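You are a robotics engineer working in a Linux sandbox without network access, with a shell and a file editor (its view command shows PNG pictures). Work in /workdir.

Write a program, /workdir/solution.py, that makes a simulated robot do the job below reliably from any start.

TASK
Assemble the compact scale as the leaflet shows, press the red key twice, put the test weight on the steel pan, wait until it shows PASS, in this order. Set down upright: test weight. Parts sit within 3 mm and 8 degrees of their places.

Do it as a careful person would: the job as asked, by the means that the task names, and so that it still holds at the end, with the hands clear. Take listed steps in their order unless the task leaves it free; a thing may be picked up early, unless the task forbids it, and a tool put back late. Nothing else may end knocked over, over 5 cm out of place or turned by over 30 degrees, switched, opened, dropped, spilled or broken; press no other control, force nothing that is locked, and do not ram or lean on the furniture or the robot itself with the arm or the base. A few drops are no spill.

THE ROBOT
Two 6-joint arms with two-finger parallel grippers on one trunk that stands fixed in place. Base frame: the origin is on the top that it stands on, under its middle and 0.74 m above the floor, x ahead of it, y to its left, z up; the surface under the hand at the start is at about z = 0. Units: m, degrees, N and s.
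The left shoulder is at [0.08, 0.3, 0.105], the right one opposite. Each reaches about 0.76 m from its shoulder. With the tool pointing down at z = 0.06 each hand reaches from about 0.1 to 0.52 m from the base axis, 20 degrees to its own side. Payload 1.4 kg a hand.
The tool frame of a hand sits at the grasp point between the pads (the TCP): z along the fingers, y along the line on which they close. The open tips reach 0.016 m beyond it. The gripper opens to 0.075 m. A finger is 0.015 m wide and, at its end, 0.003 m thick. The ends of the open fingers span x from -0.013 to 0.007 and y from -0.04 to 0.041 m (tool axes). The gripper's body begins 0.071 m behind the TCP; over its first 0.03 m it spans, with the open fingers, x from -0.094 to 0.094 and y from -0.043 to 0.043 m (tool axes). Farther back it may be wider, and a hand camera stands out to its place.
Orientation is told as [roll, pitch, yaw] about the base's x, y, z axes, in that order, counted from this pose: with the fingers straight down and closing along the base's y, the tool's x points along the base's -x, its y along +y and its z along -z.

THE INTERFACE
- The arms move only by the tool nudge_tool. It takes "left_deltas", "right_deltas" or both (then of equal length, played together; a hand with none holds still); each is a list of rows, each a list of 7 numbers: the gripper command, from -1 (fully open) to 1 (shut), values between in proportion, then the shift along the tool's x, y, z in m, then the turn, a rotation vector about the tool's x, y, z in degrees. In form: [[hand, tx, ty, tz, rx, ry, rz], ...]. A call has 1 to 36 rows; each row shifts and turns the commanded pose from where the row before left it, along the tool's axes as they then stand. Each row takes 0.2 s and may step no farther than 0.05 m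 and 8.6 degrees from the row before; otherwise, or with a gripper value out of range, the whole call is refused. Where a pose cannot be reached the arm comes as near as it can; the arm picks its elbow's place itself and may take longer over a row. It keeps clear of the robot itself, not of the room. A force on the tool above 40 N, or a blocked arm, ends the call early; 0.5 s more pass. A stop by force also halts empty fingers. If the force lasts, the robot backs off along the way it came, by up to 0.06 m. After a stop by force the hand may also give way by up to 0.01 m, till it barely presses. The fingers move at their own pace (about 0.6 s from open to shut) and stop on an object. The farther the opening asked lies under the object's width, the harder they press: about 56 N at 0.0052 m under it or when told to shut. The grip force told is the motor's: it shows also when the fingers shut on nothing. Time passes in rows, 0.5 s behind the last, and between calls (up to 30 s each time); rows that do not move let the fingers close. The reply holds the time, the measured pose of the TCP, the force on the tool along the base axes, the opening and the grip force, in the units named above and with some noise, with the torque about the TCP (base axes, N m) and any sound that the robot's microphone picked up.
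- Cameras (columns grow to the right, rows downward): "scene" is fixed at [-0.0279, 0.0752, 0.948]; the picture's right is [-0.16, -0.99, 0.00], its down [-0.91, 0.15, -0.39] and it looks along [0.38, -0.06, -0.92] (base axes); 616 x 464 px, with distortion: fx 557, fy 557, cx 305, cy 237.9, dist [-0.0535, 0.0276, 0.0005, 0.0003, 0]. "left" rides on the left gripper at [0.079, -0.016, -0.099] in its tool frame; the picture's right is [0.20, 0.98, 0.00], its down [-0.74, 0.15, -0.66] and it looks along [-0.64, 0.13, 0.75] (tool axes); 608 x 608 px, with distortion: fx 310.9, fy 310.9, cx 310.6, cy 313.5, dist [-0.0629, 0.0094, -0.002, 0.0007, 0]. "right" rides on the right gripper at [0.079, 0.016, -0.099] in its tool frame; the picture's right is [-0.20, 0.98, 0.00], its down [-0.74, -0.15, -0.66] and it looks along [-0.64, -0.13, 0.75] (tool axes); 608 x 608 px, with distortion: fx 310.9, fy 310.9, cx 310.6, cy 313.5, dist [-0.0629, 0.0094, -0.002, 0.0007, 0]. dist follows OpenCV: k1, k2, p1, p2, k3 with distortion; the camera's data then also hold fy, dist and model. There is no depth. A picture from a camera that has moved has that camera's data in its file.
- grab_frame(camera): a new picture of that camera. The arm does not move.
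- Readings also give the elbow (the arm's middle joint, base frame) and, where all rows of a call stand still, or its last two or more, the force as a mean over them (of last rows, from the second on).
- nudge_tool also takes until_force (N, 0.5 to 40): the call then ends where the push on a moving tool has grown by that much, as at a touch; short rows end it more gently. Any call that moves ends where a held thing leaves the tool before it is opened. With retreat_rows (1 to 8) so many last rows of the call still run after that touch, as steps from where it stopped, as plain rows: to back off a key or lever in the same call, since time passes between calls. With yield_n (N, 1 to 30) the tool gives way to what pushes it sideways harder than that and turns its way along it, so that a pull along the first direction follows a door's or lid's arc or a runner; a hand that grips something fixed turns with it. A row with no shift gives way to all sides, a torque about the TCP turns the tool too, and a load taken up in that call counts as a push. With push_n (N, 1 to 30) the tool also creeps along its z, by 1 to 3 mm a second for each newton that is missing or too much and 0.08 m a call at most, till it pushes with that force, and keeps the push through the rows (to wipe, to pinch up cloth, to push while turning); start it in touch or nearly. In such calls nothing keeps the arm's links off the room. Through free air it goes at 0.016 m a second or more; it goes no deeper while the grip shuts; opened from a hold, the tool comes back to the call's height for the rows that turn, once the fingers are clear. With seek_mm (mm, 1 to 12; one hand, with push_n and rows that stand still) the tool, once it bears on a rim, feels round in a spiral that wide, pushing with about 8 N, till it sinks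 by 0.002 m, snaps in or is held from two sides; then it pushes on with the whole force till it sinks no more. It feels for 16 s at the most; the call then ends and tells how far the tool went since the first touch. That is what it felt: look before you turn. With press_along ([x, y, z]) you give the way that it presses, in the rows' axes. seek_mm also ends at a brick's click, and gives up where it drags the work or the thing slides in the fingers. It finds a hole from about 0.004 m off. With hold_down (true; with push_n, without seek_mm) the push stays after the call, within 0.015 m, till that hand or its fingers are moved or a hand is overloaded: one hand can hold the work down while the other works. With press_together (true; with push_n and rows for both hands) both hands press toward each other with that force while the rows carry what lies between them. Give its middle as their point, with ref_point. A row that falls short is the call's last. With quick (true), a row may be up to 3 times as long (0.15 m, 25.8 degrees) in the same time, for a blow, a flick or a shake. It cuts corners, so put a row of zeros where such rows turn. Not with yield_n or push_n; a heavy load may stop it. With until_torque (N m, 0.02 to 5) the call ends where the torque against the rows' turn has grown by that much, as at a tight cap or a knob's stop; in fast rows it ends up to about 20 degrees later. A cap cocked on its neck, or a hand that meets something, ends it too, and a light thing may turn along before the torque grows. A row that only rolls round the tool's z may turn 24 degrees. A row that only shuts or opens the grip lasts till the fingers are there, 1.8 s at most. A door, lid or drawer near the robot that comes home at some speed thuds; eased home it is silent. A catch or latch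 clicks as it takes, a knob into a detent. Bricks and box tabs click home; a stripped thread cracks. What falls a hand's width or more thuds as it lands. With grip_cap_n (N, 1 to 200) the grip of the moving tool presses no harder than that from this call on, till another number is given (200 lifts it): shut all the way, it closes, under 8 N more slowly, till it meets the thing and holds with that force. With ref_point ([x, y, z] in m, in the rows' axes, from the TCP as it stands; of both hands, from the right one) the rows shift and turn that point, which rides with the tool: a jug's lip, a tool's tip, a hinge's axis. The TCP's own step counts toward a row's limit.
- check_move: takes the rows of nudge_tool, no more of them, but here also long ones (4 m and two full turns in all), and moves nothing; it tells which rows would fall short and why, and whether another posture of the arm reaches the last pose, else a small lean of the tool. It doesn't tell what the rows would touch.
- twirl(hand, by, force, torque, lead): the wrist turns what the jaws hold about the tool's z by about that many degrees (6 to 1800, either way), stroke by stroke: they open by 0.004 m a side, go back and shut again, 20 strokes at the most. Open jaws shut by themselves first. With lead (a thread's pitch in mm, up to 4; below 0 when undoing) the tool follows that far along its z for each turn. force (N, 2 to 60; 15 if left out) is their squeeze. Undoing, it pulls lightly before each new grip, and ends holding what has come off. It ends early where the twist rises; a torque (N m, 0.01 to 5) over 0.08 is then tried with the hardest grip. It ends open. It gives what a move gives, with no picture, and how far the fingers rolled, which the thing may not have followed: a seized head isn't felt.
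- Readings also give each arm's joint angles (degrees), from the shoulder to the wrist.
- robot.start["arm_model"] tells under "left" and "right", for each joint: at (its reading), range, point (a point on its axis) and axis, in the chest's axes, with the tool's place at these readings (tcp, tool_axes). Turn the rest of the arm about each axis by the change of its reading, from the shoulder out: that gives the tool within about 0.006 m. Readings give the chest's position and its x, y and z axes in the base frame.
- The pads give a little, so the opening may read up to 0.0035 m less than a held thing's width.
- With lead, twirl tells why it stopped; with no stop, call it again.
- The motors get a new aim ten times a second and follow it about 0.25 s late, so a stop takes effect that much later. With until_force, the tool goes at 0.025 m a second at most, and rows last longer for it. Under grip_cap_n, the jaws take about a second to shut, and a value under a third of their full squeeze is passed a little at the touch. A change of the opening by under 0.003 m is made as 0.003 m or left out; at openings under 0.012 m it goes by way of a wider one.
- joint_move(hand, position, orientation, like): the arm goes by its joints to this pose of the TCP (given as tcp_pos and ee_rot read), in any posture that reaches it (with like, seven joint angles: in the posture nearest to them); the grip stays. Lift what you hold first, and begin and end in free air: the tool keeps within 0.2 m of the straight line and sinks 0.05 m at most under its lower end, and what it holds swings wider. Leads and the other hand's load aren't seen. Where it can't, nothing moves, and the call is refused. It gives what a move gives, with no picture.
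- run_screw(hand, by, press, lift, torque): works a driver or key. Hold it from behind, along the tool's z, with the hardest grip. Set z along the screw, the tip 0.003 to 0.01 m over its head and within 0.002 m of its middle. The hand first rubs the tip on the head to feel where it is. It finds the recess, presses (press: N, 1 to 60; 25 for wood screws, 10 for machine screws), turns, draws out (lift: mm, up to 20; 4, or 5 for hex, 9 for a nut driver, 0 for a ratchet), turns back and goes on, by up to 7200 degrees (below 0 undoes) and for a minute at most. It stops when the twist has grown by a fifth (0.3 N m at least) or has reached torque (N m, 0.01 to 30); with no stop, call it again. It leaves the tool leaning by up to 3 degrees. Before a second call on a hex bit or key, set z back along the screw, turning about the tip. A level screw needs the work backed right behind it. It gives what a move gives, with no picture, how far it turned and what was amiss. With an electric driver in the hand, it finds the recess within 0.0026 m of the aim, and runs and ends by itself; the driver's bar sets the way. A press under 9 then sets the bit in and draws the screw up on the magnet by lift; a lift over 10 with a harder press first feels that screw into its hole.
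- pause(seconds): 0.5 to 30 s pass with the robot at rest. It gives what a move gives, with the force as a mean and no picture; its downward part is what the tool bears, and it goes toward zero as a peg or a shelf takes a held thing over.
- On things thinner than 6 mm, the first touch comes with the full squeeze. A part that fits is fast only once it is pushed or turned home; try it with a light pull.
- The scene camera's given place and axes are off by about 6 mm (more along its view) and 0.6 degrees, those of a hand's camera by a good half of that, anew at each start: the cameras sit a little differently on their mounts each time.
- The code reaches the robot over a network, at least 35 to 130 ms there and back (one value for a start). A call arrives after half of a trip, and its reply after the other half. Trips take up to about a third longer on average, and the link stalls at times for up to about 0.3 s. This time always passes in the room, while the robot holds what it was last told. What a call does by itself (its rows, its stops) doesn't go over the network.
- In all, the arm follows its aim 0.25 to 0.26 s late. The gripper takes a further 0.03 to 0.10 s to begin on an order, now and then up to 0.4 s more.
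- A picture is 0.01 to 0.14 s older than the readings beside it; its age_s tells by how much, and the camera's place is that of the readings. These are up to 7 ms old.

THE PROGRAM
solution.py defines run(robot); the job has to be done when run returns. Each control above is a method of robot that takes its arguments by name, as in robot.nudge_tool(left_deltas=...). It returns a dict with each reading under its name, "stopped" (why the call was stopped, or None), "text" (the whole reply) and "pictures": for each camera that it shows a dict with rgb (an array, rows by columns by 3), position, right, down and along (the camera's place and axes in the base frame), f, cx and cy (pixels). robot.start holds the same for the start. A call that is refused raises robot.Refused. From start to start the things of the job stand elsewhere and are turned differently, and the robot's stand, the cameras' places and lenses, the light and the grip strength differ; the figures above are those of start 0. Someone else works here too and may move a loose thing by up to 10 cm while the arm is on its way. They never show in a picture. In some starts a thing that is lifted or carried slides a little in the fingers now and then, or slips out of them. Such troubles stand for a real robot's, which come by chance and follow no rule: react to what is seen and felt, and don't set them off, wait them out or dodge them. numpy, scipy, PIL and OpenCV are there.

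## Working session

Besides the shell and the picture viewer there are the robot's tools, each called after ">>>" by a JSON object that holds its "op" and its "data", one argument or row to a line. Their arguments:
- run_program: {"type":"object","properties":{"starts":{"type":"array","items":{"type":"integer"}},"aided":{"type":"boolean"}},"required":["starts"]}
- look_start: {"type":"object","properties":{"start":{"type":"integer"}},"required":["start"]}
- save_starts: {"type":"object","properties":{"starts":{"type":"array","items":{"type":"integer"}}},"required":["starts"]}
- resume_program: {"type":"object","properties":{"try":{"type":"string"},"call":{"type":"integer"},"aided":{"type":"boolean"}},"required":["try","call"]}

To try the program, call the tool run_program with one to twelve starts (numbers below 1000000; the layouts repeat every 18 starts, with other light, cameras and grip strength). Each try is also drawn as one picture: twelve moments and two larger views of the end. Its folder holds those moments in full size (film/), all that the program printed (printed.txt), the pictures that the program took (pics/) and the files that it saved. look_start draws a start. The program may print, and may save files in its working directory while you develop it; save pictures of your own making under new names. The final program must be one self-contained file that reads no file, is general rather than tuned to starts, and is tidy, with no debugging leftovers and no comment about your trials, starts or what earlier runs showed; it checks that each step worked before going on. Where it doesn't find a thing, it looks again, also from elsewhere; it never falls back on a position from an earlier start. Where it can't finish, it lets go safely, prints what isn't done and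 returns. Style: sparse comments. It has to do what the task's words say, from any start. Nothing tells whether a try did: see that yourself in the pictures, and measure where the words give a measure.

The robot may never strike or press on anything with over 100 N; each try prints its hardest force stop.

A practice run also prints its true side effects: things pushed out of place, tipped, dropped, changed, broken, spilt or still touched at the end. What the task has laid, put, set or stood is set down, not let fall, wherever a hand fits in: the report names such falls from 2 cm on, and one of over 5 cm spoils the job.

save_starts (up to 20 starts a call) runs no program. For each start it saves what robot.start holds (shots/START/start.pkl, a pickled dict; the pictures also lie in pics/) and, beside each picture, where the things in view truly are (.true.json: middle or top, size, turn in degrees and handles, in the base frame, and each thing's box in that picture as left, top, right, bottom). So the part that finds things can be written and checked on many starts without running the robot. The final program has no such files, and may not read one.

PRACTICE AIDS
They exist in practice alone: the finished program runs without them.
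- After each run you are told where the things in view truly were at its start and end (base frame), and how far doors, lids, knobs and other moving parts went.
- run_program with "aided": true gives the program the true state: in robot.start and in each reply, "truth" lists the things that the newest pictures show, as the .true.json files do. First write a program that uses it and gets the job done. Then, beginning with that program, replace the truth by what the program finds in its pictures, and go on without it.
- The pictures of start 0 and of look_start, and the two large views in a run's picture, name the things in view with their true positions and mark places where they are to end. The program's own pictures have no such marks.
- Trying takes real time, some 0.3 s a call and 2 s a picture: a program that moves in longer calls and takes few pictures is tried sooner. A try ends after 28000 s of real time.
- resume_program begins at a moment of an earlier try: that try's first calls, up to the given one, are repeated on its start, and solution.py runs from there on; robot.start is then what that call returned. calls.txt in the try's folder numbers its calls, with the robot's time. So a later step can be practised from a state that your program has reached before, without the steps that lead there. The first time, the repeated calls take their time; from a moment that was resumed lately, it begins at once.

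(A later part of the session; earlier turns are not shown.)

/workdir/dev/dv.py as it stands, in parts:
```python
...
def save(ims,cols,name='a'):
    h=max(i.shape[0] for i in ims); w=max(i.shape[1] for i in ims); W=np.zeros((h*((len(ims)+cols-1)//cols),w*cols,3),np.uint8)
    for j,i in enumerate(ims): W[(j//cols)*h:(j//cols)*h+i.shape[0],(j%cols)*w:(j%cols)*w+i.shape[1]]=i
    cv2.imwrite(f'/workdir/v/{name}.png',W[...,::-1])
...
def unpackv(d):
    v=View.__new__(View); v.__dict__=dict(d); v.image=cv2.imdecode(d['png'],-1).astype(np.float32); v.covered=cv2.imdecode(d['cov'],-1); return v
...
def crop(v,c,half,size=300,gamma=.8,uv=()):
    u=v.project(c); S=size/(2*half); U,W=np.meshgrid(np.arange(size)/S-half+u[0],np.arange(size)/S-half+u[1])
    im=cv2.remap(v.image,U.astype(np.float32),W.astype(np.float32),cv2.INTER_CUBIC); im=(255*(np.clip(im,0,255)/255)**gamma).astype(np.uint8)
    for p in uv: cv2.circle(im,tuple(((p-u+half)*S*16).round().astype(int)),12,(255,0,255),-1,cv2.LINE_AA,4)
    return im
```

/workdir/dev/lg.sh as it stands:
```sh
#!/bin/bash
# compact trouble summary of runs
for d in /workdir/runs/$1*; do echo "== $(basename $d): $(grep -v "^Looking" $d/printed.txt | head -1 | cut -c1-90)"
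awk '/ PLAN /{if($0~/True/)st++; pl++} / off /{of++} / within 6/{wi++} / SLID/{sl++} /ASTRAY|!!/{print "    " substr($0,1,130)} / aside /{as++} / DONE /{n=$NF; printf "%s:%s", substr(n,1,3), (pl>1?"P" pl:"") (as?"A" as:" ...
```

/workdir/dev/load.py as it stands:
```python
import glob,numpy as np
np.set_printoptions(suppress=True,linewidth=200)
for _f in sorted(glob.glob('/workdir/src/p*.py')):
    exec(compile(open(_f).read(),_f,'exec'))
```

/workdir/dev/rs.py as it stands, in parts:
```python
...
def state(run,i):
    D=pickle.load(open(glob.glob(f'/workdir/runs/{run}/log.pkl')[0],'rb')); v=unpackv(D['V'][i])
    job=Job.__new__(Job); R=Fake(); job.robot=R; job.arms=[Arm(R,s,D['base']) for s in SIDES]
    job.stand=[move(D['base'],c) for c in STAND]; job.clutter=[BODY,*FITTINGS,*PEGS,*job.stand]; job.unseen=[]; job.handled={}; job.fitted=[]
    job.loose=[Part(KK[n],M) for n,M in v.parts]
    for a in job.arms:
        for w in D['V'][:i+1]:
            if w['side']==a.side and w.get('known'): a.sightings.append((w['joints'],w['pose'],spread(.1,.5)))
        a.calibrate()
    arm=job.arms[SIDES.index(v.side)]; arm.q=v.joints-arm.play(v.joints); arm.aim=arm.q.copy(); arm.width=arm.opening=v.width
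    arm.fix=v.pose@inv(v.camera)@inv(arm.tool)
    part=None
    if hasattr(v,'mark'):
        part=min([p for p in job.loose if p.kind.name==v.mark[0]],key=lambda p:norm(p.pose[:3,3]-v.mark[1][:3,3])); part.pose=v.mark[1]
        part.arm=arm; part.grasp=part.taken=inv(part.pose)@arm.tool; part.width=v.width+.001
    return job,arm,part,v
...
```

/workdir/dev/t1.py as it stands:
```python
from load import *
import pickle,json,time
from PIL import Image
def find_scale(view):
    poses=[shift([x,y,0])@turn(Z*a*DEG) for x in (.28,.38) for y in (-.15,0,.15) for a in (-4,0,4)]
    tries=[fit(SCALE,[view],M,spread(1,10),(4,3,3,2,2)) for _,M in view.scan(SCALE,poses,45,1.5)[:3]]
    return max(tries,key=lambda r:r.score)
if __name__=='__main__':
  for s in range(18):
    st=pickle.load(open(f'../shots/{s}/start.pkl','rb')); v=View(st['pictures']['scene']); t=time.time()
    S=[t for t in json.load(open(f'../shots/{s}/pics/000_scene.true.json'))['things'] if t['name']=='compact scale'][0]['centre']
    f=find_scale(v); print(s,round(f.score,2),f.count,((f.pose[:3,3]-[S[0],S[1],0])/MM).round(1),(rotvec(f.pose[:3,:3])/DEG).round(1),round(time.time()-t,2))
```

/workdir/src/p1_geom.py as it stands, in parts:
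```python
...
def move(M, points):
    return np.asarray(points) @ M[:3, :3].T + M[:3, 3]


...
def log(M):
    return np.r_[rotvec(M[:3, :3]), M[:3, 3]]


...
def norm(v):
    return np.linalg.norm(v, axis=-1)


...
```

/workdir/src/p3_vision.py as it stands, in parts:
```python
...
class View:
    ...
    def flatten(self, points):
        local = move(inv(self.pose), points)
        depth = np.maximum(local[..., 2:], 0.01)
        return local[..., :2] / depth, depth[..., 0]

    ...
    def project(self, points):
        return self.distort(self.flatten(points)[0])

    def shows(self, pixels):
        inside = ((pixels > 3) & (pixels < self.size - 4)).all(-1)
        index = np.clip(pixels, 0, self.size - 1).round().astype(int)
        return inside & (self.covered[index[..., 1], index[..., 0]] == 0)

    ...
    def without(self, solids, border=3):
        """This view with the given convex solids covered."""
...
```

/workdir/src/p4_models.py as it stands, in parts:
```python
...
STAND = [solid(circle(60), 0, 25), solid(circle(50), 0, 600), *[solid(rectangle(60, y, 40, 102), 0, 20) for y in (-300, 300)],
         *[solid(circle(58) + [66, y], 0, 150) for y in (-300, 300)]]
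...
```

>>> {"op": "run_program", "data": {
  "starts": [36,37,38,39,40,41],
  "aided": true
}}

```text
start 36: the program ran to its end; ended at 1461 s after 888 calls; force stops 0; side effects: none; picture: runs/032_start36/film.png
truly, at the start (base frame, m): dust seal middle [0.294, 0.112, 0.014], turned -132.0 degrees; steel pan middle [0.475, -0.143, 0.014], turned 24.0 degrees; pan guard middle [0.366, -0.26, 0.018], turned 0.0 degrees; penlight battery middle [0.276, 0.171, 0.016], turned 159.0 degrees; penlight battery middle [0.367, 0.162, 0.016], turned -155.0 degrees; battery cover middle [0.48, 0.168, 0.018], turned 166.0 degrees; bubble level middle [0.241, 0.227, 0.017], turned 112.0 degrees; pan support middle [0.303, -0.123, 0.019], turned -90.0 degrees; red key middle [0.305, -0.032, 0.031], slid to -0.0 (shut 0.0, open 0.002); test weight middle [0.184, -0.187, 0.019], turned -88.0 degrees; steel pan top [0.475, -0.143, 0.019], turned 24.0 degrees; compact scale middle [0.368, 0.002, 0.03], turned -90.0 degrees; grey key middle [0.282, -0.032, 0.031], slid to -0.0 (shut 0.0, open 0.002); scale job board middle [0.368, 0.002, 0.012], turned -90.0 degrees; leaflet middle [0.628, 0.002, 0.133], turned -90.0 degrees
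truly, at the end (base frame, m): steel pan middle [0.364, 0.003, 0.05], turned -90.0 degrees; pan guard middle [0.364, 0.003, 0.038], turned 90.0 degrees; battery cover middle [0.436, 0.003, 0.038], turned 90.0 degrees; bubble level middle [0.346, -0.039, 0.032], turned -147.0 degrees; red key middle [0.305, -0.032, 0.031], slid to -0.0 (shut 0.0, open 0.002); test weight middle [0.365, 0.003, 0.088], turned 70.0 degrees; compact scale middle [0.368, 0.003, 0.03], turned -90.0 degrees; grey key middle [0.282, -0.032, 0.031], slid to -0.0 (shut 0.0, open 0.002); scale job board middle [0.368, 0.002, 0.012], turned -90.0 degrees; leaflet middle [0.628, 0.002, 0.133], turned -90.0 degrees
truly, parts that move: red key slides from 0 (shut) to 2 (open) mm: -0 at the start, -0 to 1.5 on the way, -0 at the end; grey key slides from 0 (shut) to 2 (open) mm: -0 at the start, -0 to -0 on the way, -0 at the end
Looking again: the battery has slipped from the hand.
Looking again: the bubble level has slipped from the hand.
Looking again: the pan support has slipped from the hand.
Looking again: the test weight has slipped from the hand.
The scale is assembled and shows PASS.
calls 888 views 233 t 1461.1 real 2390

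start 37: the program ran to its end; ended at 1866 s after 1126 calls; force stops 0; side effects: none; picture: runs/032_start37/film.png
truly, at the start (base frame, m): dust seal middle [0.186, 0.159, 0.014], turned 114.0 degrees; steel pan middle [0.363, -0.123, 0.014], turned -90.0 degrees; pan guard middle [0.334, -0.227, 0.018], turned 63.0 degrees; penlight battery middle [0.323, 0.24, 0.016], turned 5.0 degrees; penlight battery middle [0.192, 0.256, 0.016], turned -9.0 degrees; battery cover middle [0.388, 0.117, 0.018], turned -115.0 degrees; bubble level middle [0.256, 0.273, 0.008], turned -180.0 degrees; pan support middle [0.265, -0.101, 0.016], turned 82.0 degrees; red key middle [0.255, -0.032, 0.031], slid to -0.0 (shut 0.0, open 0.002); test weight middle [0.222, -0.233, 0.042], turned -14.0 degrees; steel pan top [0.363, -0.123, 0.019], turned -90.0 degrees; compact scale middle [0.318, 0.002, 0.03], turned -90.0 degrees; scale job board middle [0.318, 0.002, 0.012], turned -90.0 degrees; grey key middle [0.232, -0.032, 0.031], slid to -0.0 (shut 0.0, open 0.002); leaflet middle [0.579, 0.009, 0.133], turned -90.0 degrees; duster middle [0.568, 0.702, 0.021], its own corners [[0.507, 0.675, 0.001], [0.473, 0.751, 0.004], [0.582, 0.651, 0.042], [0.623, 0.618, 0.001]], 21% lying open
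truly, at the end (base frame, m): steel pan middle [0.314, 0.003, 0.05], turned -90.0 degrees; pan guard middle [0.314, 0.003, 0.038], turned 90.0 degrees; battery cover middle [0.386, 0.002, 0.038], turned -90.0 degrees; bubble level middle [0.296, -0.04, 0.032], turned 117.0 degrees; red key middle [0.255, -0.032, 0.031], slid to -0.0 (shut 0.0, open 0.002); test weight middle [0.315, 0.002, 0.088], turned 119.0 degrees; steel pan top [0.314, 0.003, 0.055], turned -90.0 degrees; compact scale middle [0.318, 0.002, 0.03], turned -90.0 degrees; grey key middle [0.232, -0.032, 0.031], slid to -0.0 (shut 0.0, open 0.002); scale job board middle [0.318, 0.002, 0.012], turned -90.0 degrees; leaflet middle [0.579, 0.009, 0.133], turned -90.0 degrees; duster middle [0.568, 0.702, 0.021], its own corners [[0.507, 0.675, 0.001], [0.473, 0.751, 0.004], [0.582, 0.651, 0.042], [0.623, 0.618, 0.001]], 21% lying open
truly, parts that move: red key slides from 0 (shut) to 2 (open) mm: -0 at the start, -0 to 1.5 on the way, -0 at the end; grey key slides from 0 (shut) to 2 (open) mm: -0 at the start, -0 to -0 on the way, -0 at the end
Looking again: the bubble level has slipped from the hand.
Looking again: the dust seal has slipped from the hand.
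Looking again: the pan support has slipped from the hand.
Looking again: the test weight has slipped from the hand.
Looking again: the fingers missed the test weight.
The scale has not taken the test weight; calibrating again.
The scale is assembled and shows PASS.
calls 1126 views 300 t 1865.9 real 2683

start 38: the program ran to its end; ended at 2449 s after 1213 calls; force stops 0; side effects: none; picture: runs/032_start38/film.png
truly, at the start (base frame, m): dust seal middle [0.358, 0.211, 0.014], turned 103.0 degrees; steel pan middle [0.413, -0.173, 0.014], turned -90.0 degrees; pan guard middle [0.464, -0.296, 0.018], turned -134.0 degrees; penlight battery middle [0.177, -0.016, 0.007], turned 143.0 degrees; penlight battery middle [0.268, 0.26, 0.007], turned 34.0 degrees; battery cover middle [0.392, 0.133, 0.018], turned -165.0 degrees; bubble level middle [0.224, 0.145, 0.008], turned -81.0 degrees; pan support middle [0.247, -0.277, 0.016], turned 144.0 degrees; red key middle [0.305, -0.082, 0.031], slid to -0.0 (shut 0.0, open 0.002); test weight middle [0.335, -0.286, 0.042], turned -171.0 degrees; steel pan top [0.413, -0.173, 0.019], turned -90.0 degrees; compact scale middle [0.368, -0.048, 0.03], turned -90.0 degrees; grey key middle [0.282, -0.082, 0.031], slid to -0.0 (shut 0.0, open 0.002); scale job board middle [0.368, -0.048, 0.012], turned -90.0 degrees; leaflet middle [0.628, -0.048, 0.133], turned -90.0 degrees; duster middle [0.618, 0.652, 0.021], its own corners [[0.557, 0.625, 0.001], [0.523, 0.701, 0.004], [0.632, 0.601, 0.042], [0.673, 0.568, 0.001]], 21% lying open
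truly, at the end (base frame, m): dust seal middle [0.363, -0.048, 0.034], turned 105.0 degrees; steel pan middle [0.413, -0.175, 0.014], turned -91.0 degrees; pan guard middle [0.364, -0.049, 0.038], turned 90.0 degrees; battery cover middle [0.436, -0.049, 0.038], turned 90.0 degrees; bubble level middle [0.345, -0.09, 0.032], turned -20.0 degrees; pan support middle [0.364, -0.065, 0.047], turned 91.0 degrees; red key middle [0.305, -0.082, 0.031], slid to -0.0 (shut 0.0, open 0.002); test weight middle [0.335, -0.286, 0.042], turned -171.0 degrees; steel pan top [0.413, -0.175, 0.019], turned -91.0 degrees; compact scale middle [0.368, -0.048, 0.03], turned -90.0 degrees; grey key middle [0.282, -0.082, 0.031], slid to -0.0 (shut 0.0, open 0.002); scale job board middle [0.368, -0.048, 0.012], turned -90.0 degrees; leaflet middle [0.628, -0.048, 0.133], turned -90.0 degrees; duster middle [0.618, 0.652, 0.021], its own corners [[0.557, 0.625, 0.001], [0.523, 0.701, 0.004], [0.632, 0.601, 0.042], [0.673, 0.568, 0.001]], 21% lying open
truly, parts that move: red key slides from 0 (shut) to 2 (open) mm: -0 at the start, -0 to -0 on the way, -0 at the end; grey key slides from 0 (shut) to 2 (open) mm: -0 at the start, -0 to -0 on the way, -0 at the end
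Looking again: the battery has slipped from the hand.
Looking again: the pan guard has slipped from the hand.
Looking again: the pan support has slipped from the hand.
Looking again: the pan support has slipped from the hand.
Looking again: there is no way to take the pan support.
Looking again: there is no way to take the pan support.
Looking again: there is no way to take the pan support.
Looking again: there is no way to take the pan support.
Looking again: there is no way to take the pan support.
Looking again: there is no way to take the pan support.
Looking again: there is no way to take the pan support.
Looking again: there is no way to take the pan support.
Stopped: the pan support does not go into its place. Not done: fit the pan support; fit the steel pan; press the red key; press the red key again; put the test weight on the pan; wait for PASS.
calls 1213 views 349 t 2448.7 real 5698

start 39: the program ran to its end; ended at 637 s after 258 calls; force stops 0; side effects: none; picture: runs/032_start39/film.png
truly, at the start (base frame, m): dust seal middle [0.218, 0.199, 0.014], turned -97.0 degrees; steel pan middle [0.363, -0.073, 0.014], turned -90.0 degrees; pan guard middle [0.4, -0.21, 0.018], turned -65.0 degrees; penlight battery middle [0.119, 0.13, 0.007], turned -85.0 degrees; penlight battery middle [0.3, 0.308, 0.016], turned -135.0 degrees; battery cover middle [0.433, 0.185, 0.018], turned 15.0 degrees; bubble level middle [0.227, 0.278, 0.017], turned 95.0 degrees; pan support middle [0.193, -0.05, 0.016], turned 95.0 degrees; red key middle [0.255, 0.018, 0.031], slid to -0.0 (shut 0.0, open 0.002); test weight middle [0.189, -0.143, 0.042], turned -116.0 degrees; steel pan top [0.363, -0.073, 0.019], turned -90.0 degrees; compact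 scale middle [0.318, 0.052, 0.03], turned -90.0 degrees; scale job board middle [0.318, 0.052, 0.012], turned -90.0 degrees; leaflet middle [0.584, 0.043, 0.133], turned -89.0 degrees; grey key middle [0.232, 0.018, 0.031], slid to -0.0 (shut 0.0, open 0.002)
truly, at the end (base frame, m): dust seal middle [0.218, 0.199, 0.014], turned -97.0 degrees; steel pan middle [0.363, -0.073, 0.014], turned -90.0 degrees; pan guard middle [0.4, -0.21, 0.018], turned -65.0 degrees; penlight battery middle [0.022, 0.069, 0.007], turned -90.0 degrees; penlight battery middle [0.3, 0.308, 0.016], turned -135.0 degrees; battery cover middle [0.433, 0.185, 0.018], turned 15.0 degrees; bubble level middle [0.227, 0.278, 0.017], turned 95.0 degrees; pan support middle [0.193, -0.05, 0.016], turned 95.0 degrees; red key middle [0.255, 0.018, 0.031], slid to -0.0 (shut 0.0, open 0.002); test weight middle [0.189, -0.143, 0.042], turned -116.0 degrees; steel pan top [0.363, -0.073, 0.019], turned -90.0 degrees; compact scale middle [0.318, 0.052, 0.03], turned -90.0 degrees; scale job board middle [0.318, 0.052, 0.012], turned -90.0 degrees; leaflet middle [0.584, 0.043, 0.133], turned -89.0 degrees; grey key middle [0.232, 0.018, 0.031], slid to -0.0 (shut 0.0, open 0.002)
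truly, parts that move: red key slides from 0 (shut) to 2 (open) mm: -0 at the start, -0 to -0 on the way, -0 at the end; grey key slides from 0 (shut) to 2 (open) mm: -0 at the start, -0 to -0 on the way, -0 at the end
Looking again: the battery has slipped from the hand.
Stopped: the battery cannot be found. Not done: fit the battery; fit the battery; fit the battery cover; fit the bubble level; fit the dust seal; fit the pan guard; fit the pan support; fit the steel pan; press the red key; press the red key again; put the test weight on the pan; wait for PASS.
calls 258 views 77 t 636.8 real 1003

start 40: the program ran to its end; ended at 1421 s after 888 calls; force stops 0; side effects: none; picture: runs/032_start40/film.png
truly, at the start (base frame, m): dust seal middle [0.227, 0.156, 0.011], turned 101.0 degrees; steel pan middle [0.407, -0.107, 0.014], turned -77.0 degrees; pan guard middle [0.446, -0.267, 0.017], turned -32.0 degrees; penlight battery middle [0.244, 0.071, 0.016], turned -92.0 degrees; penlight battery middle [0.321, 0.239, 0.016], turned 128.0 degrees; battery cover middle [0.484, 0.187, 0.018], turned 70.0 degrees; bubble level middle [0.24, 0.212, 0.017], turned -161.0 degrees; pan support middle [0.312, -0.138, 0.016], turned 93.0 degrees; red key middle [0.305, -0.032, 0.031], slid to -0.0 (shut 0.0, open 0.002); test weight middle [0.286, -0.313, 0.019], turned 178.0 degrees; steel pan top [0.407, -0.107, 0.019], turned -77.0 degrees; compact scale middle [0.368, 0.002, 0.03], turned -90.0 degrees; grey key middle [0.282, -0.032, 0.031], slid to -0.0 (shut 0.0, open 0.002); scale job board middle [0.368, 0.002, 0.012], turned -90.0 degrees; leaflet middle [0.634, 0.046, 0.133], turned -90.0 degrees
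truly, at the end (base frame, m): steel pan middle [0.364, 0.002, 0.05], turned 90.0 degrees; pan guard middle [0.364, 0.002, 0.038], turned -90.0 degrees; battery cover middle [0.436, 0.003, 0.038], turned 90.0 degrees; bubble level middle [0.346, -0.039, 0.032], turned 133.0 degrees; red key middle [0.305, -0.032, 0.031], slid to -0.0 (shut 0.0, open 0.002); test weight middle [0.364, 0.004, 0.088], turned 55.0 degrees; steel pan top [0.364, 0.002, 0.055], turned 90.0 degrees; compact scale middle [0.368, 0.002, 0.03], turned -90.0 degrees; grey key middle [0.282, -0.032, 0.031], slid to -0.0 (shut 0.0, open 0.002); scale job board middle [0.368, 0.002, 0.012], turned -90.0 degrees; leaflet middle [0.634, 0.046, 0.133], turned -90.0 degrees
truly, parts that move: red key slides from 0 (shut) to 2 (open) mm: -0 at the start, -0 to 1.5 on the way, -0 at the end; grey key slides from 0 (shut) to 2 (open) mm: -0 at the start, -0 to -0 on the way, -0 at the end
Looking again: the battery has slipped from the hand.
Looking again: the battery cover has slipped from the hand.
Looking again: the bubble level has slipped from the hand.
Looking again: the steel pan has slipped from the hand.
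The scale is assembled and shows PASS.
calls 888 views 225 t 1421.0 real 2395

start 41: the program ran to its end; ended at 1141 s after 561 calls; force stops 0; side effects: none; picture: runs/032_start41/film.png
truly, at the start (base frame, m): dust seal middle [0.174, 0.154, 0.01], turned -118.0 degrees; steel pan middle [0.42, -0.124, 0.014], turned 51.0 degrees; pan guard middle [0.424, -0.235, 0.018], turned 162.0 degrees; penlight battery middle [0.246, 0.311, 0.007], turned -48.0 degrees; penlight battery middle [0.251, 0.208, 0.016], turned 55.0 degrees; battery cover middle [0.351, 0.277, 0.015], turned -29.0 degrees; bubble level middle [0.164, -0.082, 0.008], turned -88.0 degrees; pan support middle [0.31, -0.196, 0.016], turned 5.0 degrees; red key middle [0.255, -0.032, 0.031], slid to -0.0 (shut 0.0, open 0.002); test weight middle [0.223, -0.145, 0.042], turned -74.0 degrees; steel pan top [0.42, -0.124, 0.019], turned 51.0 degrees; compact scale middle [0.318, 0.002, 0.03], turned -90.0 degrees; leaflet middle [0.581, 0.071, 0.133], turned -91.0 degrees; scale job board middle [0.318, 0.002, 0.012], turned -90.0 degrees; grey key middle [0.232, -0.032, 0.031], slid to -0.0 (shut 0.0, open 0.002)
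truly, at the end (base frame, m): dust seal middle [0.174, 0.154, 0.01], turned -118.0 degrees; steel pan middle [0.42, -0.124, 0.014], turned 51.0 degrees; pan guard middle [0.424, -0.235, 0.018], turned 162.0 degrees; battery cover middle [0.386, 0.003, 0.038], turned -90.0 degrees; bubble level middle [0.297, -0.04, 0.031], turned -172.0 degrees; pan support middle [0.31, -0.196, 0.016], turned 6.0 degrees; red key middle [0.255, -0.032, 0.031], slid to -0.0 (shut 0.0, open 0.002); test weight middle [0.223, -0.145, 0.042], turned -74.0 degrees; steel pan top [0.42, -0.124, 0.019], turned 51.0 degrees; compact scale middle [0.318, 0.003, 0.03], turned -90.0 degrees; leaflet middle [0.581, 0.071, 0.133], turned -91.0 degrees; scale job board middle [0.318, 0.002, 0.012], turned -90.0 degrees; grey key middle [0.232, -0.032, 0.031], slid to -0.0 (shut 0.0, open 0.002)
truly, parts that move: red key slides from 0 (shut) to 2 (open) mm: -0 at the start, -0 to -0 on the way, -0 at the end; grey key slides from 0 (shut) to 2 (open) mm: -0 at the start, -0 to -0 on the way, -0 at the end
Looking again: the battery has slipped from the hand.
Looking again: the bubble level has slipped from the hand.
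Looking again: the bubble level is not in its place.
Stopped: the bubble level cannot be found. Not done: fit the bubble level; fit the dust seal; fit the pan guard; fit the pan support; fit the steel pan; press the red key; press the red key again; put the test weight on the pan; wait for PASS.
calls 561 views 152 t 1140.9 real 2293
```

```bash
cd /workdir && bash dev/lg.sh 032 && grep -n "INDUCED" runs/032_start41/log.txt && tail -60 runs/032_start41/log.txt | cut -c1-220
```

```text
== 032_start36: The scale is assembled and shows PASS.
bat:P2A1     c165 v43 !! INDUCED battery [20.7 75.6 64.6]
    c166 v43 ASTRAY the battery has slipped from the hand
bat:P3A1 cov:o4     c301 v76 !! INDUCED bubble level [-15.5 27.9 90.0]
    c302 v76 ASTRAY the bubble level has slipped from the hand
lev:P3A1o6 sea: gua:     c550 v142 !! INDUCED pan support [-5.1 -20.6 66.1]
    c551 v142 ASTRAY the pan support has slipped from the hand
sup:P2w2 pan:     c752 v194 !! INDUCED test weight [4.6 -29.5 94.3]
    c753 v194 ASTRAY the test weight has slipped from the hand
pan:P2A1 wei:P2A1  | rest P0 A0 o0 w0 S0
== 032_start37: The scale has not taken the test weight; calibrating again.
bat: bat:P2A1 cov:     c230 v58 !! INDUCED bubble level [2.2 10.3 66.5]
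    c231 v58 ASTRAY the bubble level has slipped from the hand
lev:P3A1     c337 v88 !! INDUCED dust seal [-29.8 26.2 64.2]
    c338 v88 ASTRAY the dust seal has slipped from the hand
sea:P2 gua:     c522 v137 !! INDUCED pan support [1.6 -2.8 57.9]
    c523 v137 ASTRAY the pan support has slipped from the hand
sup:P3A1 pan:     c700 v182 !! INDUCED test weight [2.9 -16.9 88.0]
    c701 v182 ASTRAY the test weight has slipped from the hand
pan:     c790 v205 ASTRAY the fingers missed the test weight
pan:P2 wei:P3A2 wei:P2A1  | rest P0 A0 o0 w0 S0
== 032_start38: Stopped: the pan support does not go into its place. Not done: fit the pan support; fit th
    c150 v43 !! INDUCED battery [57.1 -43.6 61.6]
    c151 v43 ASTRAY the battery has slipped from the hand
bat:P3A1o14w4S1 bat: cov: lev: sea:P2o3w2     c465 v125 !! INDUCED pan guard [3.7 -24.5 75.1]
    c466 v125 ASTRAY the pan guard has slipped from the hand
gua:P3A1     c610 v164 !! INDUCED pan support [-13.8 7.8 67.3]
    c611 v164 ASTRAY the pan support has slipped from the hand
    c688 v186 !! nudge_tool stopped in row 6 (left hand): the held thing left the tool; the commanded pose is now the measured one []
    c689 v186 ASTRAY the pan support has slipped from the hand
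    c747 v204 ASTRAY there is no way to take the pan support
    c803 v222 ASTRAY there is no way to take the pan support
    c861 v240 ASTRAY there is no way to take the pan support
    c921 v258 ASTRAY there is no way to take the pan support
    c979 v276 ASTRAY there is no way to take the pan support
    c1037 v294 ASTRAY there is no way to take the pan support
    c1095 v312 ASTRAY there is no way to take the pan support
    c1151 v330 ASTRAY there is no way to take the pan support
 | rest P2 A0 o0 w0 S0
== 032_start39: Stopped: the battery cannot be found. Not done: fit the battery; fit the battery; fit the 
    c85 v24 !! INDUCED battery [-90.5 9.7 65.5]
    c86 v24 ASTRAY the battery has slipped from the hand
 | rest P1 A o w S
== 032_start40: The scale is assembled and shows PASS.
bat:     c147 v38 !! INDUCED battery [25.1 61.5 60.1]
    c148 v38 ASTRAY the battery has slipped from the hand
bat:P3A1     c260 v68 !! INDUCED battery cover [72.0 7.3 85.6]
    c261 v68 ASTRAY the battery cover has slipped from the hand
cov:P3A1     c407 v105 !! INDUCED bubble level [-27.8 0.5 53.4]
    c408 v105 ASTRAY the bubble level has slipped from the hand
lev:P3A1 sea: gua: sup:P2A1     c684 v175 !! INDUCED steel pan [24.9 -64.0 63.9]
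    c685 v175 ASTRAY the steel pan has slipped from the hand
pan:P3A1 wei:P2A1S3  | rest P0 A0 o0 w0 S0
== 032_start41: Stopped: the bubble level cannot be found. Not done: fit the bubble level; fit the dust se
bat:     c115 v31 !! INDUCED battery [39.2 56.4 73.9]
    c116 v31 ASTRAY the battery has slipped from the hand
bat:P2 cov:     c271 v71 !! INDUCED bubble level [-25.9 -37.0 48.2]
    c272 v71 ASTRAY the bubble level has slipped from the hand
    c382 v101 ASTRAY the bubble level is not in its place
 | rest P4 A2 o1 w1 S0
49:c115 v31 !! INDUCED battery [39.2 56.4 73.9]
118:c271 v71 !! INDUCED bubble level [-25.9 -37.0 48.2]
c304 v81 flat bubble level 0.25 err[-132.1 280.1 -24.8] tilt 90
c316 v85 search [-22.0 -40.8 30.0] 4
c316 v85 found bubble level 0.91 err[0.0 -0.1 0.0] tilt 90
c324 v87 inspect steel pan 0.85 178 [-0.4 -0.7 1.1] err[-0.2 -1.3 0.2] tilt 0
c324 v87 inspect test weight 0.66 62 [-3.4 -2.9 1.9] err[-2.2 -2.2 -3.6] tilt 0
c324 v87 inspect bubble level 0.90 75 [-0.3 -1.0 0.2] err[-0.3 -1.1 1.0] tilt 90
c324 v87 PLAN bubble level right 6.61 True 16.00 14.00 [-0.5 -108.5 30.4] [0.0 0.6 -0.8]
c331 v87    align [-0.6 0.6 0.3] [0.0 0.2 0.0]
c332 v88 hover True 0.40 30 [0.2 -1.9 -0.0] [-1.7 1.3 1.0]
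c333 v88    align [-1.1 -0.4 -1.1] [0.1 0.1 0.1]
c333 v88 down [-0.2 -0.1 -0.0 1.0 1.0 0.6]
c335 v88 shut 14.70 16.00 34.00
c338 v90   wide 0.30 0.06
c338 v90 held True 0.64 0.30 11 [-0.1 0.0 -0.1 -0.2 -0.4 -0.2] 14.70 err[-0.9 -3.4 0.1] tilt 89
c341 v91   wide 0.30 0.31
c341 v91 held True 0.84 0.30 11 [0.0 0.1 0.0 0.1 0.1 0.2] 14.50 err[-0.6 -0.6 1.2] tilt 153
c342 v91    align [0.3 0.6 0.7] [0.0 0.0 -0.2]
c344 v91 aside [-2.0 -106.0 12.0]
c352 v93 inspect pan support 0.81 259 [-0.6 -0.4 -0.8] err[-0.8 -0.6 0.6] tilt 0
c352 v93 inspect steel pan 0.94 232 [-0.6 -0.4 1.4] err[-0.3 -1.0 0.5] tilt 0
c352 v93 inspect test weight 0.52 87 [-2.9 -1.6 0.9] err[-1.8 -0.9 -4.6] tilt 0
c352 v93 inspect bubble level 0.50 69 [1.5 -2.5 0.1] err[-0.5 -0.5 -0.4] tilt 180
c352 v93 PLAN bubble level right 0.12 False 16.00 14.00 [-19.8 -42.0 47.8] [-0.1 -0.0 -1.0]
c357 v93    align [-2.5 -1.4 -2.9] [-0.2 0.5 -0.0]
c358 v94 hover True 0.47 33 [0.3 -0.2 0.0] [-2.6 -1.0 -3.5]
c359 v94    align [0.0 -0.3 1.3] [-0.2 0.1 0.1]
c359 v94 down [0.1 0.2 -0.1 0.2 -0.3 -1.3]
c361 v94 shut 14.50 16.00 34.40
c364 v96   wide 0.37 0.23
c364 v96 held True 0.90 0.37 14 [-0.0 -0.2 0.0 -0.0 0.0 -0.3] 14.50 err[-0.4 -1.1 -0.5] tilt 180
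c367 v96    align [0.3 0.0 0.1] [-0.2 -0.2 -0.0]
c368 v97   wide 0.37 0.30
c368 v97 held True 0.90 0.37 14 [0.1 -0.3 0.0 -0.0 -0.2 -0.7] 14.50 err[-0.0 -0.5 -0.7] tilt 179
c368 v97 off [-0.0 0.5 -0.2] [-0.3 -0.2 0.0]
c370 v98   wide 0.33 0.32
c370 v98 held True 0.90 0.33 13 [0.0 -0.3 0.0 -0.1 -0.1 0.0] 14.50 err[-0.6 0.0 -0.5] tilt 179
c370 v98 within 6.50 [-0.6 1.0 3.5] [-0.0 0.1 0.0] [1.2 0.1 2.3] 
c371 v98 push 4 [0.2 -0.9 -1.2] [-0.7 0.2 0.0] [-4.8 -3.7 1.3] 
c372 v98 push 9 [1.6 -0.6 -2.4] [-0.7 -0.1 0.0] [-1.0 -0.1 9.0] 
c374 v99 held True 0.91 0.53 19 [0.0 -0.0 0.0 -0.0 -0.1 1.1] 14.50 err[-0.3 0.1 1.2] tilt 179
c374 v99 within 4.00 [0.7 0.1 0.2] [-0.5 -0.1 0.0] [-0.9 -1.2 1.7] 
c382 v101 SEATED bubble level 0.37 [0.2 -0.3 -0.9] [0.5 2.1 0.0] 0.37 [0.3 -0.2 -1.1] err[-0.8 -0.3 0.1] tilt 180
c382 v101 ASTRAY the bubble level is not in its place
c416 v111 found pan guard 0.90 err[0.2 -0.5 0.4] tilt 0
c416 v111 found dust seal 0.86 err[-0.4 0.3 -0.1] tilt 23
c416 v111 found pan support 0.80 err[-0.3 -0.4 1.0] tilt 0
c416 v111 found steel pan 0.96 err[0.2 -0.6 -1.0] tilt 0
c416 v111 found test weight 0.60 err[0.6 0.0 0.8] tilt 0
c416 v111 flat bubble level 0.25 err[-109.7 -12.5 -13.6] tilt 180
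c428 v115 search [-22.0 -42.0 30.0] 4
c440 v119 search [-130.7 -54.5 30.0] 4
c440 v119 found bubble level 0.44 err[-0.5 -0.8 0.9] tilt 180
c470 v127 flat bubble level 0.24 err[-102.5 294.7 -16.3] tilt 180
c484 v131 search [-60.0 -0.0 30.0] 4
c496 v135 search [-123.5 252.7 30.0] 4
c496 v135 found bubble level 0.54 err[-1.0 0.7 2.1] tilt 180
c533 v143 flat bubble level 0.29 err[-109.7 294.5 -17.0] tilt 180
c547 v147 search [60.0 0.0 30.0] 4
c559 v151 search [-130.7 252.5 30.0] 4
c559 v151 found bubble level 0.42 err[-0.6 1.9 5.0] tilt 180
```

```bash
cd /workdir && cat dev/sv.py; tail -25 runs/032_start39/log.txt | cut -c1-200; grep -A22 "INDUCED pan support" runs/032_start38/log.txt | cut -c1-200
```

```text
from dv import *
import sys
KK={k.name:k for k in (BATTERY,COVER,LEVEL,SEAL,GUARD,SUPPORT,PAN,WEIGHT)}
def show(run,idx,half=110,size=400,cols=4,gamma=.8):
    D=pickle.load(open(sorted(glob.glob(f'/workdir/runs/{run}*/log.pkl'),key=len)[0],'rb')); ims=[]
    for i in idx:
        v=unpackv(D['V'][i]); tool=v.pose@inv(v.camera)
        if hasattr(v,'mark'): k=KK[v.mark[0]]; c=move(v.mark[1],k.middle); uv=v.edges(k.shape,v.mark[1]).pixels
        else: c=move(tool,[0,0,.03]); uv=np.vstack([np.zeros((0,2))]+[v.edges(KK[n].shape,M,5).pixels for n,M in v.parts])
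        im=crop(v,c,half,size,gamma,uv); cv2.putText(im,str(i),(3,14),0,.5,(255,255,0)); ims.append(im)
    save(ims,cols)
if __name__=='__main__':
    o=dict(a.split('=') for a in sys.argv[2:] if '=' in a)
    show(sys.argv[1],[int(a) for a in sys.argv[2:] if '=' not in a],**{k:float(v) if k=='gamma' else int(v) for k,v in o.items()})
c80 v22 shut 13.00 14.00 39.90
c83 v24 held True 0.76 0.94 44 [-0.0 0.0 -0.2 -0.0 0.1 0.1] 13.00 err[-0.9 0.4 0.6] tilt 165
c85 v24 !! INDUCED battery [-90.5 9.7 65.5]
c86 v24 ASTRAY the battery has slipped from the hand
c118 v34 found pan guard 0.95 err[0.2 -0.2 -0.0] tilt 12
c118 v34 found dust seal 0.89 err[-0.2 0.2 0.3] tilt 0
c118 v34 found pan support 0.95 err[0.0 0.1 1.5] tilt 0
c118 v34 found battery cover 0.98 err[0.9 -0.1 -0.9] tilt 0
c118 v34 found steel pan 1.00 err[0.8 0.1 -1.5] tilt 0
c118 v34 found bubble level 0.94 err[-0.2 0.1 0.2] tilt 0
c118 v34 found test weight 0.78 err[-0.3 -0.5 0.9] tilt 0
c118 v34 flat battery 0.95 err[-0.1 -0.3 -0.9] tilt 0
c118 v34 found battery 0.95 err[-0.1 -0.3 -0.9] tilt 0
c118 v34 flat battery 0.25 err[80.2 13.1 -8.4] tilt 0
c132 v38 search [-63.6 0.5 30.0] 4
c144 v42 search [62.2 269.1 30.0] 4
c144 v42 found battery 0.36 err[-3.6 6.0 14.4] tilt 0
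c178 v52 flat battery 0.29 err[28.0 13.9 -9.5] tilt 0
c192 v56 search [-60.0 -0.0 30.0] 4
c204 v60 search [10.0 269.9 30.0] 4
c204 v60 found battery 0.47 err[-0.9 5.1 8.8] tilt 0
c230 v68 flat battery 0.28 err[28.7 12.1 -13.7] tilt 0
c244 v72 search [60.0 0.0 30.0] 4
c256 v76 search [10.7 268.1 30.0] 4
c256 v76 found battery 0.28 err[28.7 12.1 -13.7] tilt 0
c610 v164 !! INDUCED pan support [-13.8 7.8 67.3]
c611 v164 ASTRAY the pan support has slipped from the hand
c645 v174 found steel pan 1.00 err[0.2 0.5 -0.9] tilt 0
c645 v174 found test weight 0.53 err[0.2 -0.5 -0.7] tilt 0
c645 v174 flat pan support 0.37 err[-104.3 57.3 -33.6] tilt 26
c657 v178 search [-2.2 -1.8 30.0] 4
c671 v182 search [-110.3 41.3 30.0] 4
c671 v182 found pan support 0.59 err[0.5 0.4 0.9] tilt 26
c677 v184 inspect steel pan 0.99 79 [0.1 0.6 1.1] err[0.3 1.1 0.2] tilt 0
c677 v184 inspect pan support 0.51 202 [-0.0 0.2 0.5] err[0.4 0.6 1.4] tilt 26
c677 v184 PLAN pan support left 15.52 True 44.00 6.00 [17.4 121.0 30.9] [0.1 -0.3 -0.9]
c682 v184    align [0.4 -0.4 3.2] [-0.0 0.1 0.0]
c683 v185 hover True 0.46 72 [0.3 0.5 -0.0] [-0.3 -0.2 3.6]
c684 v185    align [0.7 -0.0 0.9] [-0.0 0.1 0.1]
c684 v185 down [0.0 -0.0 -0.1 0.6 0.6 -0.7]
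c686 v185 shut 43.20 44.00 33.90
c688 v186 !! nudge_tool stopped in row 6 (left hand): the held thing left the tool; the commanded pose is now the measured one []
c688 v186 SAYS ['stopped in row 6 (left hand): the held thing left the tool; the commanded pose is now the measured one'] ['stopped in row 6 (left hand)']
c689 v186 ASTRAY the pan support has slipped from the hand
c721 v196 found steel pan 1.00 err[0.2 0.5 -0.9] tilt 0
c721 v196 found test weight 0.53 err[0.2 -0.4 -0.8] tilt 0
c721 v196 flat pan support 0.19 err[113.9 311.1 -40.9] tilt 47
c733 v200 search [-4.9 -14.7 30.0] 4
```

```bash
cd /workdir/dev && cat dv.py | head -40; python3 - <<'E'
from sv import *
D=pickle.load(open('/workdir/runs/032_start39/log.pkl','rb'))
c=np.array([.022,.069,.007])-D['S']; ims=[]
for i,d in enumerate(D['V']):
    if i<25: continue
    v=unpackv(d)
    if v.shows(v.project(c[None])).all() and norm(v.flatten(c[None])[0])<1.5:
        w=v.without([move(D['base'],s) for s in STAND],1)
        v.image=v.image*(1-.4*w.covered[...,None])
        im=crop(v,c,70,280,.8,np.zeros((0,2))); cv2.putText(im,str(i),(3,14),0,.5,(255,255,0)); ims.append(im)
print(len(ims)); save(ims[:15],5)
E
```

```text
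from load import *
from t1 import find_scale
import pickle,time
def ori(arm,p,yaw,tilt,az=None):
    f=arm.foot[:3,3]
    az=np.arctan2(p[1]-f[1],p[0]-f[0]) if az is None else az*DEG
    return pose(rot(tilt*DEG*np.array([np.sin(az),-np.cos(az),0]))@rot(yaw*DEG*Z)@DOWN,p)
def go(arm,p,yaw,tilt,az=None):
    arm.fix=np.eye(4); q=arm.joints(ori(arm,np.array(p,float),yaw,tilt,az))
    if arm.chain.margin(q)<2*DEG: print('UNREACH',arm.side,p,yaw,tilt); return False
    if not arm.allows([q]): print('SELF',p,yaw,tilt); return False
    return arm.run([q,q])
def pack(v,**k):
    return dict(pic=dict(rgb=v.image.astype(np.uint8),f=v.focal[0],fy=v.focal[1],cx=v.centre[0],cy=v.centre[1],dist=v.dist,position=v.pose[:3,3],right=v.pose[:3,0],down=v.pose[:3,1],along=v.pose[:3,2]),side=v.arm.side,joints=v.joints,tool=v.pose@inv(v.arm.camera),width=v.arm.width,**k)
def setup(robot,L):
    f=find_scale(View(robot.start['pictures']['scene'])); S=f.pose; base=inv(pose(rot(Z*rotvec(S[:3,:3])[2]),S[:3,3]*[1,1,0]))
    arms=[Arm(robot,s,base) for s in SIDES]; park=[a.q.copy() for a in arms]
    for a,sg,pk in zip(arms,(1,-1),park):
        for p,yaw,tilt,az in (((0,.04,.135),-80,20,-40),((-.04,-.0,.12),-140,15,-70),((0,-.02,.11),-30,25,-60),((.03,.03,.135),40,25,0),((.05,0,.11),10,10,-40),((0,0,.11),-90,25,-100)):
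            if go(a,[p[0],p[1]*sg,p[2]],yaw*sg,tilt,az*sg):
                v=a.look(); before=v.pose; t=time.time(); ok=a.register(v); d=log(inv(before@inv(a.camera))@v.pose@inv(a.camera))
                print(a.side,ok,round(v.score,2),(d[:3]/DEG).round(2),(d[3:]/MM).round(1),round(time.time()-t,1)); L.append(pack(v,tag='cal'))
        a.run([pk])
    return arms,park
def unpack(l): return View(l['pic'])
def dots(v,uv,S=2,col=(255,0,255),im=None,gamma=1.0,r=10):
    if im is None: im=cv2.resize((255*(v.image/255)**gamma).astype(np.uint8),None,fx=S,fy=S,interpolation=cv2.INTER_CUBIC)
    for u in uv: cv2.circle(im,tuple(((u+.5)*S*16-8).round().astype(int)),r,col,-1,cv2.LINE_AA,4)
    return im
def save(ims,cols,name='a'):
    h=max(i.shape[0] for i in ims); w=max(i.shape[1] for i in ims); W=np.zeros((h*((len(ims)+cols-1)//cols),w*cols,3),np.uint8)
    for j,i in enumerate(ims): W[(j//cols)*h:(j//cols)*h+i.shape[0],(j%cols)*w:(j%cols)*w+i.shape[1]]=i
    cv2.imwrite(f'/workdir/v/{name}.png',W[...,::-1])
def ortho(v,M,u0,u1,v0,v1,res,gamma=1.0,grid=10):
    """picture of plane z=0 of frame M; columns x, rows y (mm)"""
    U,V=np.meshgrid(np.arange(u0,u1,res),np.arange(v0,v1,res)); im=v.sample(v.project(move(M,np.stack([U,V,0*U],-1)*MM)))
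    im=(255*(im/255)**gamma).astype(np.uint8)
    if grid:
      for u in range(int(np.ceil(u0/grid))*grid,u1,grid):
        for w in range(int(np.ceil(v0/grid))*grid,v1,grid):
14
```

View /workdir/v/a.png

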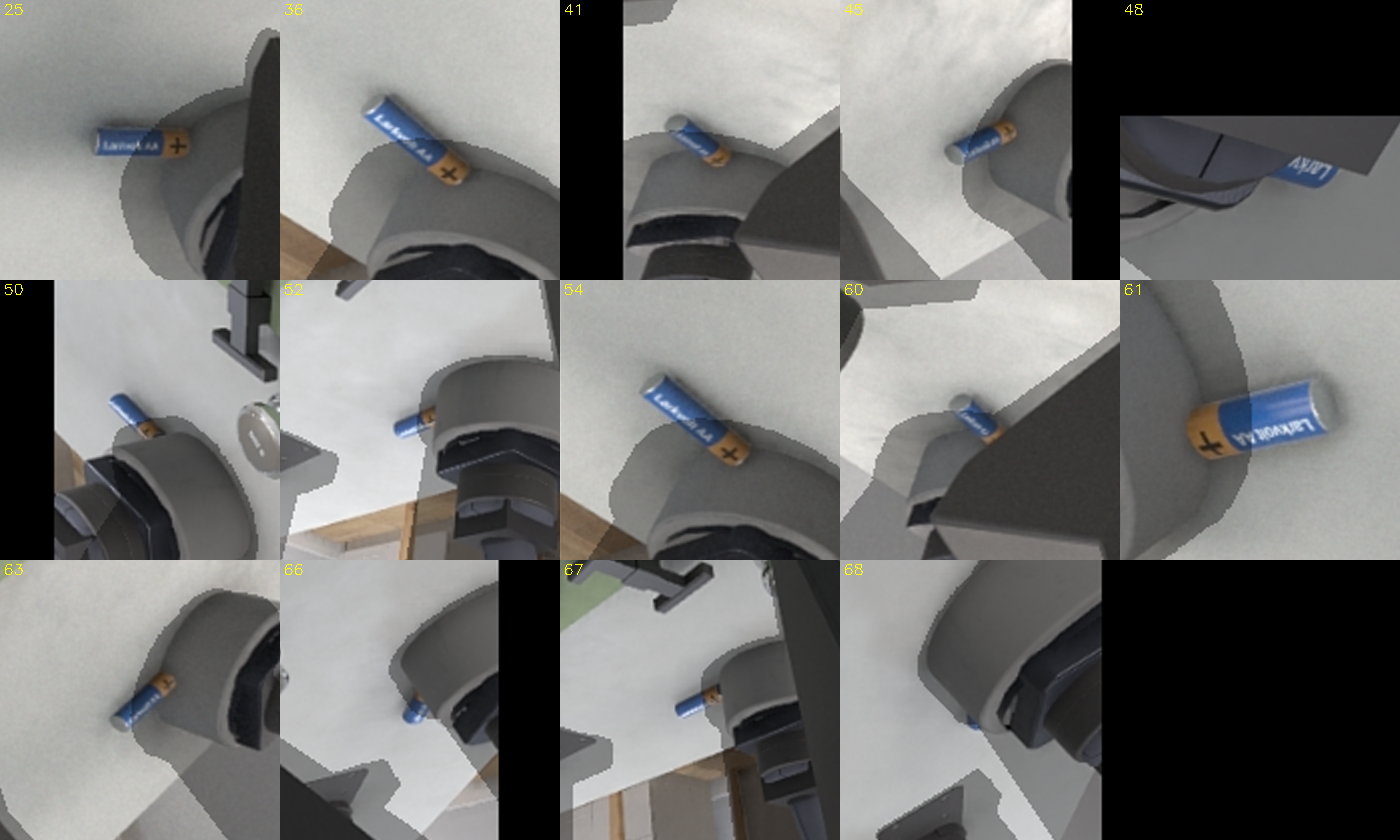

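```bash
cd /workdir/dev && python3 - <<'E'
from sv import *
ims=[]
for run,idx,c in (('032_start38',[183,184,197,198,199,200],[-.004,-.01,.045]),('032_start41',[82,83,84,85,86,87],[-.022,-.04,.035])):
    D=pickle.load(open(f'/workdir/runs/{run}/log.pkl','rb'))
    for i in idx:
        v=unpackv(D['V'][i]); im=crop(v,np.array(c),85 if '38' in run else 35,260,.7,np.zeros((0,2))); cv2.putText(im,str(i),(3,14),0,.5,(255,255,0)); ims.append(im)
D=pickle.load(open(f'/workdir/runs/032_start41/log.pkl','rb'))
for i,c in ((88,[-.022,-.04,.035]),(92,[-.002,-.106,.016]),(93,[-.002,-.106,.016]),(94,[-.002,-.106,.016]),(100,[-.022,-.04,.035]),(101,[-.022,-.04,.035])):
    v=unpackv(D['V'][i]); im=crop(v,np.array(c),35,260,.7,np.zeros((0,2))); cv2.putText(im,str(i),(3,14),0,.5,(255,255,0)); ims.append(im)
save(ims,6)
E
```

```text
(no output)
```

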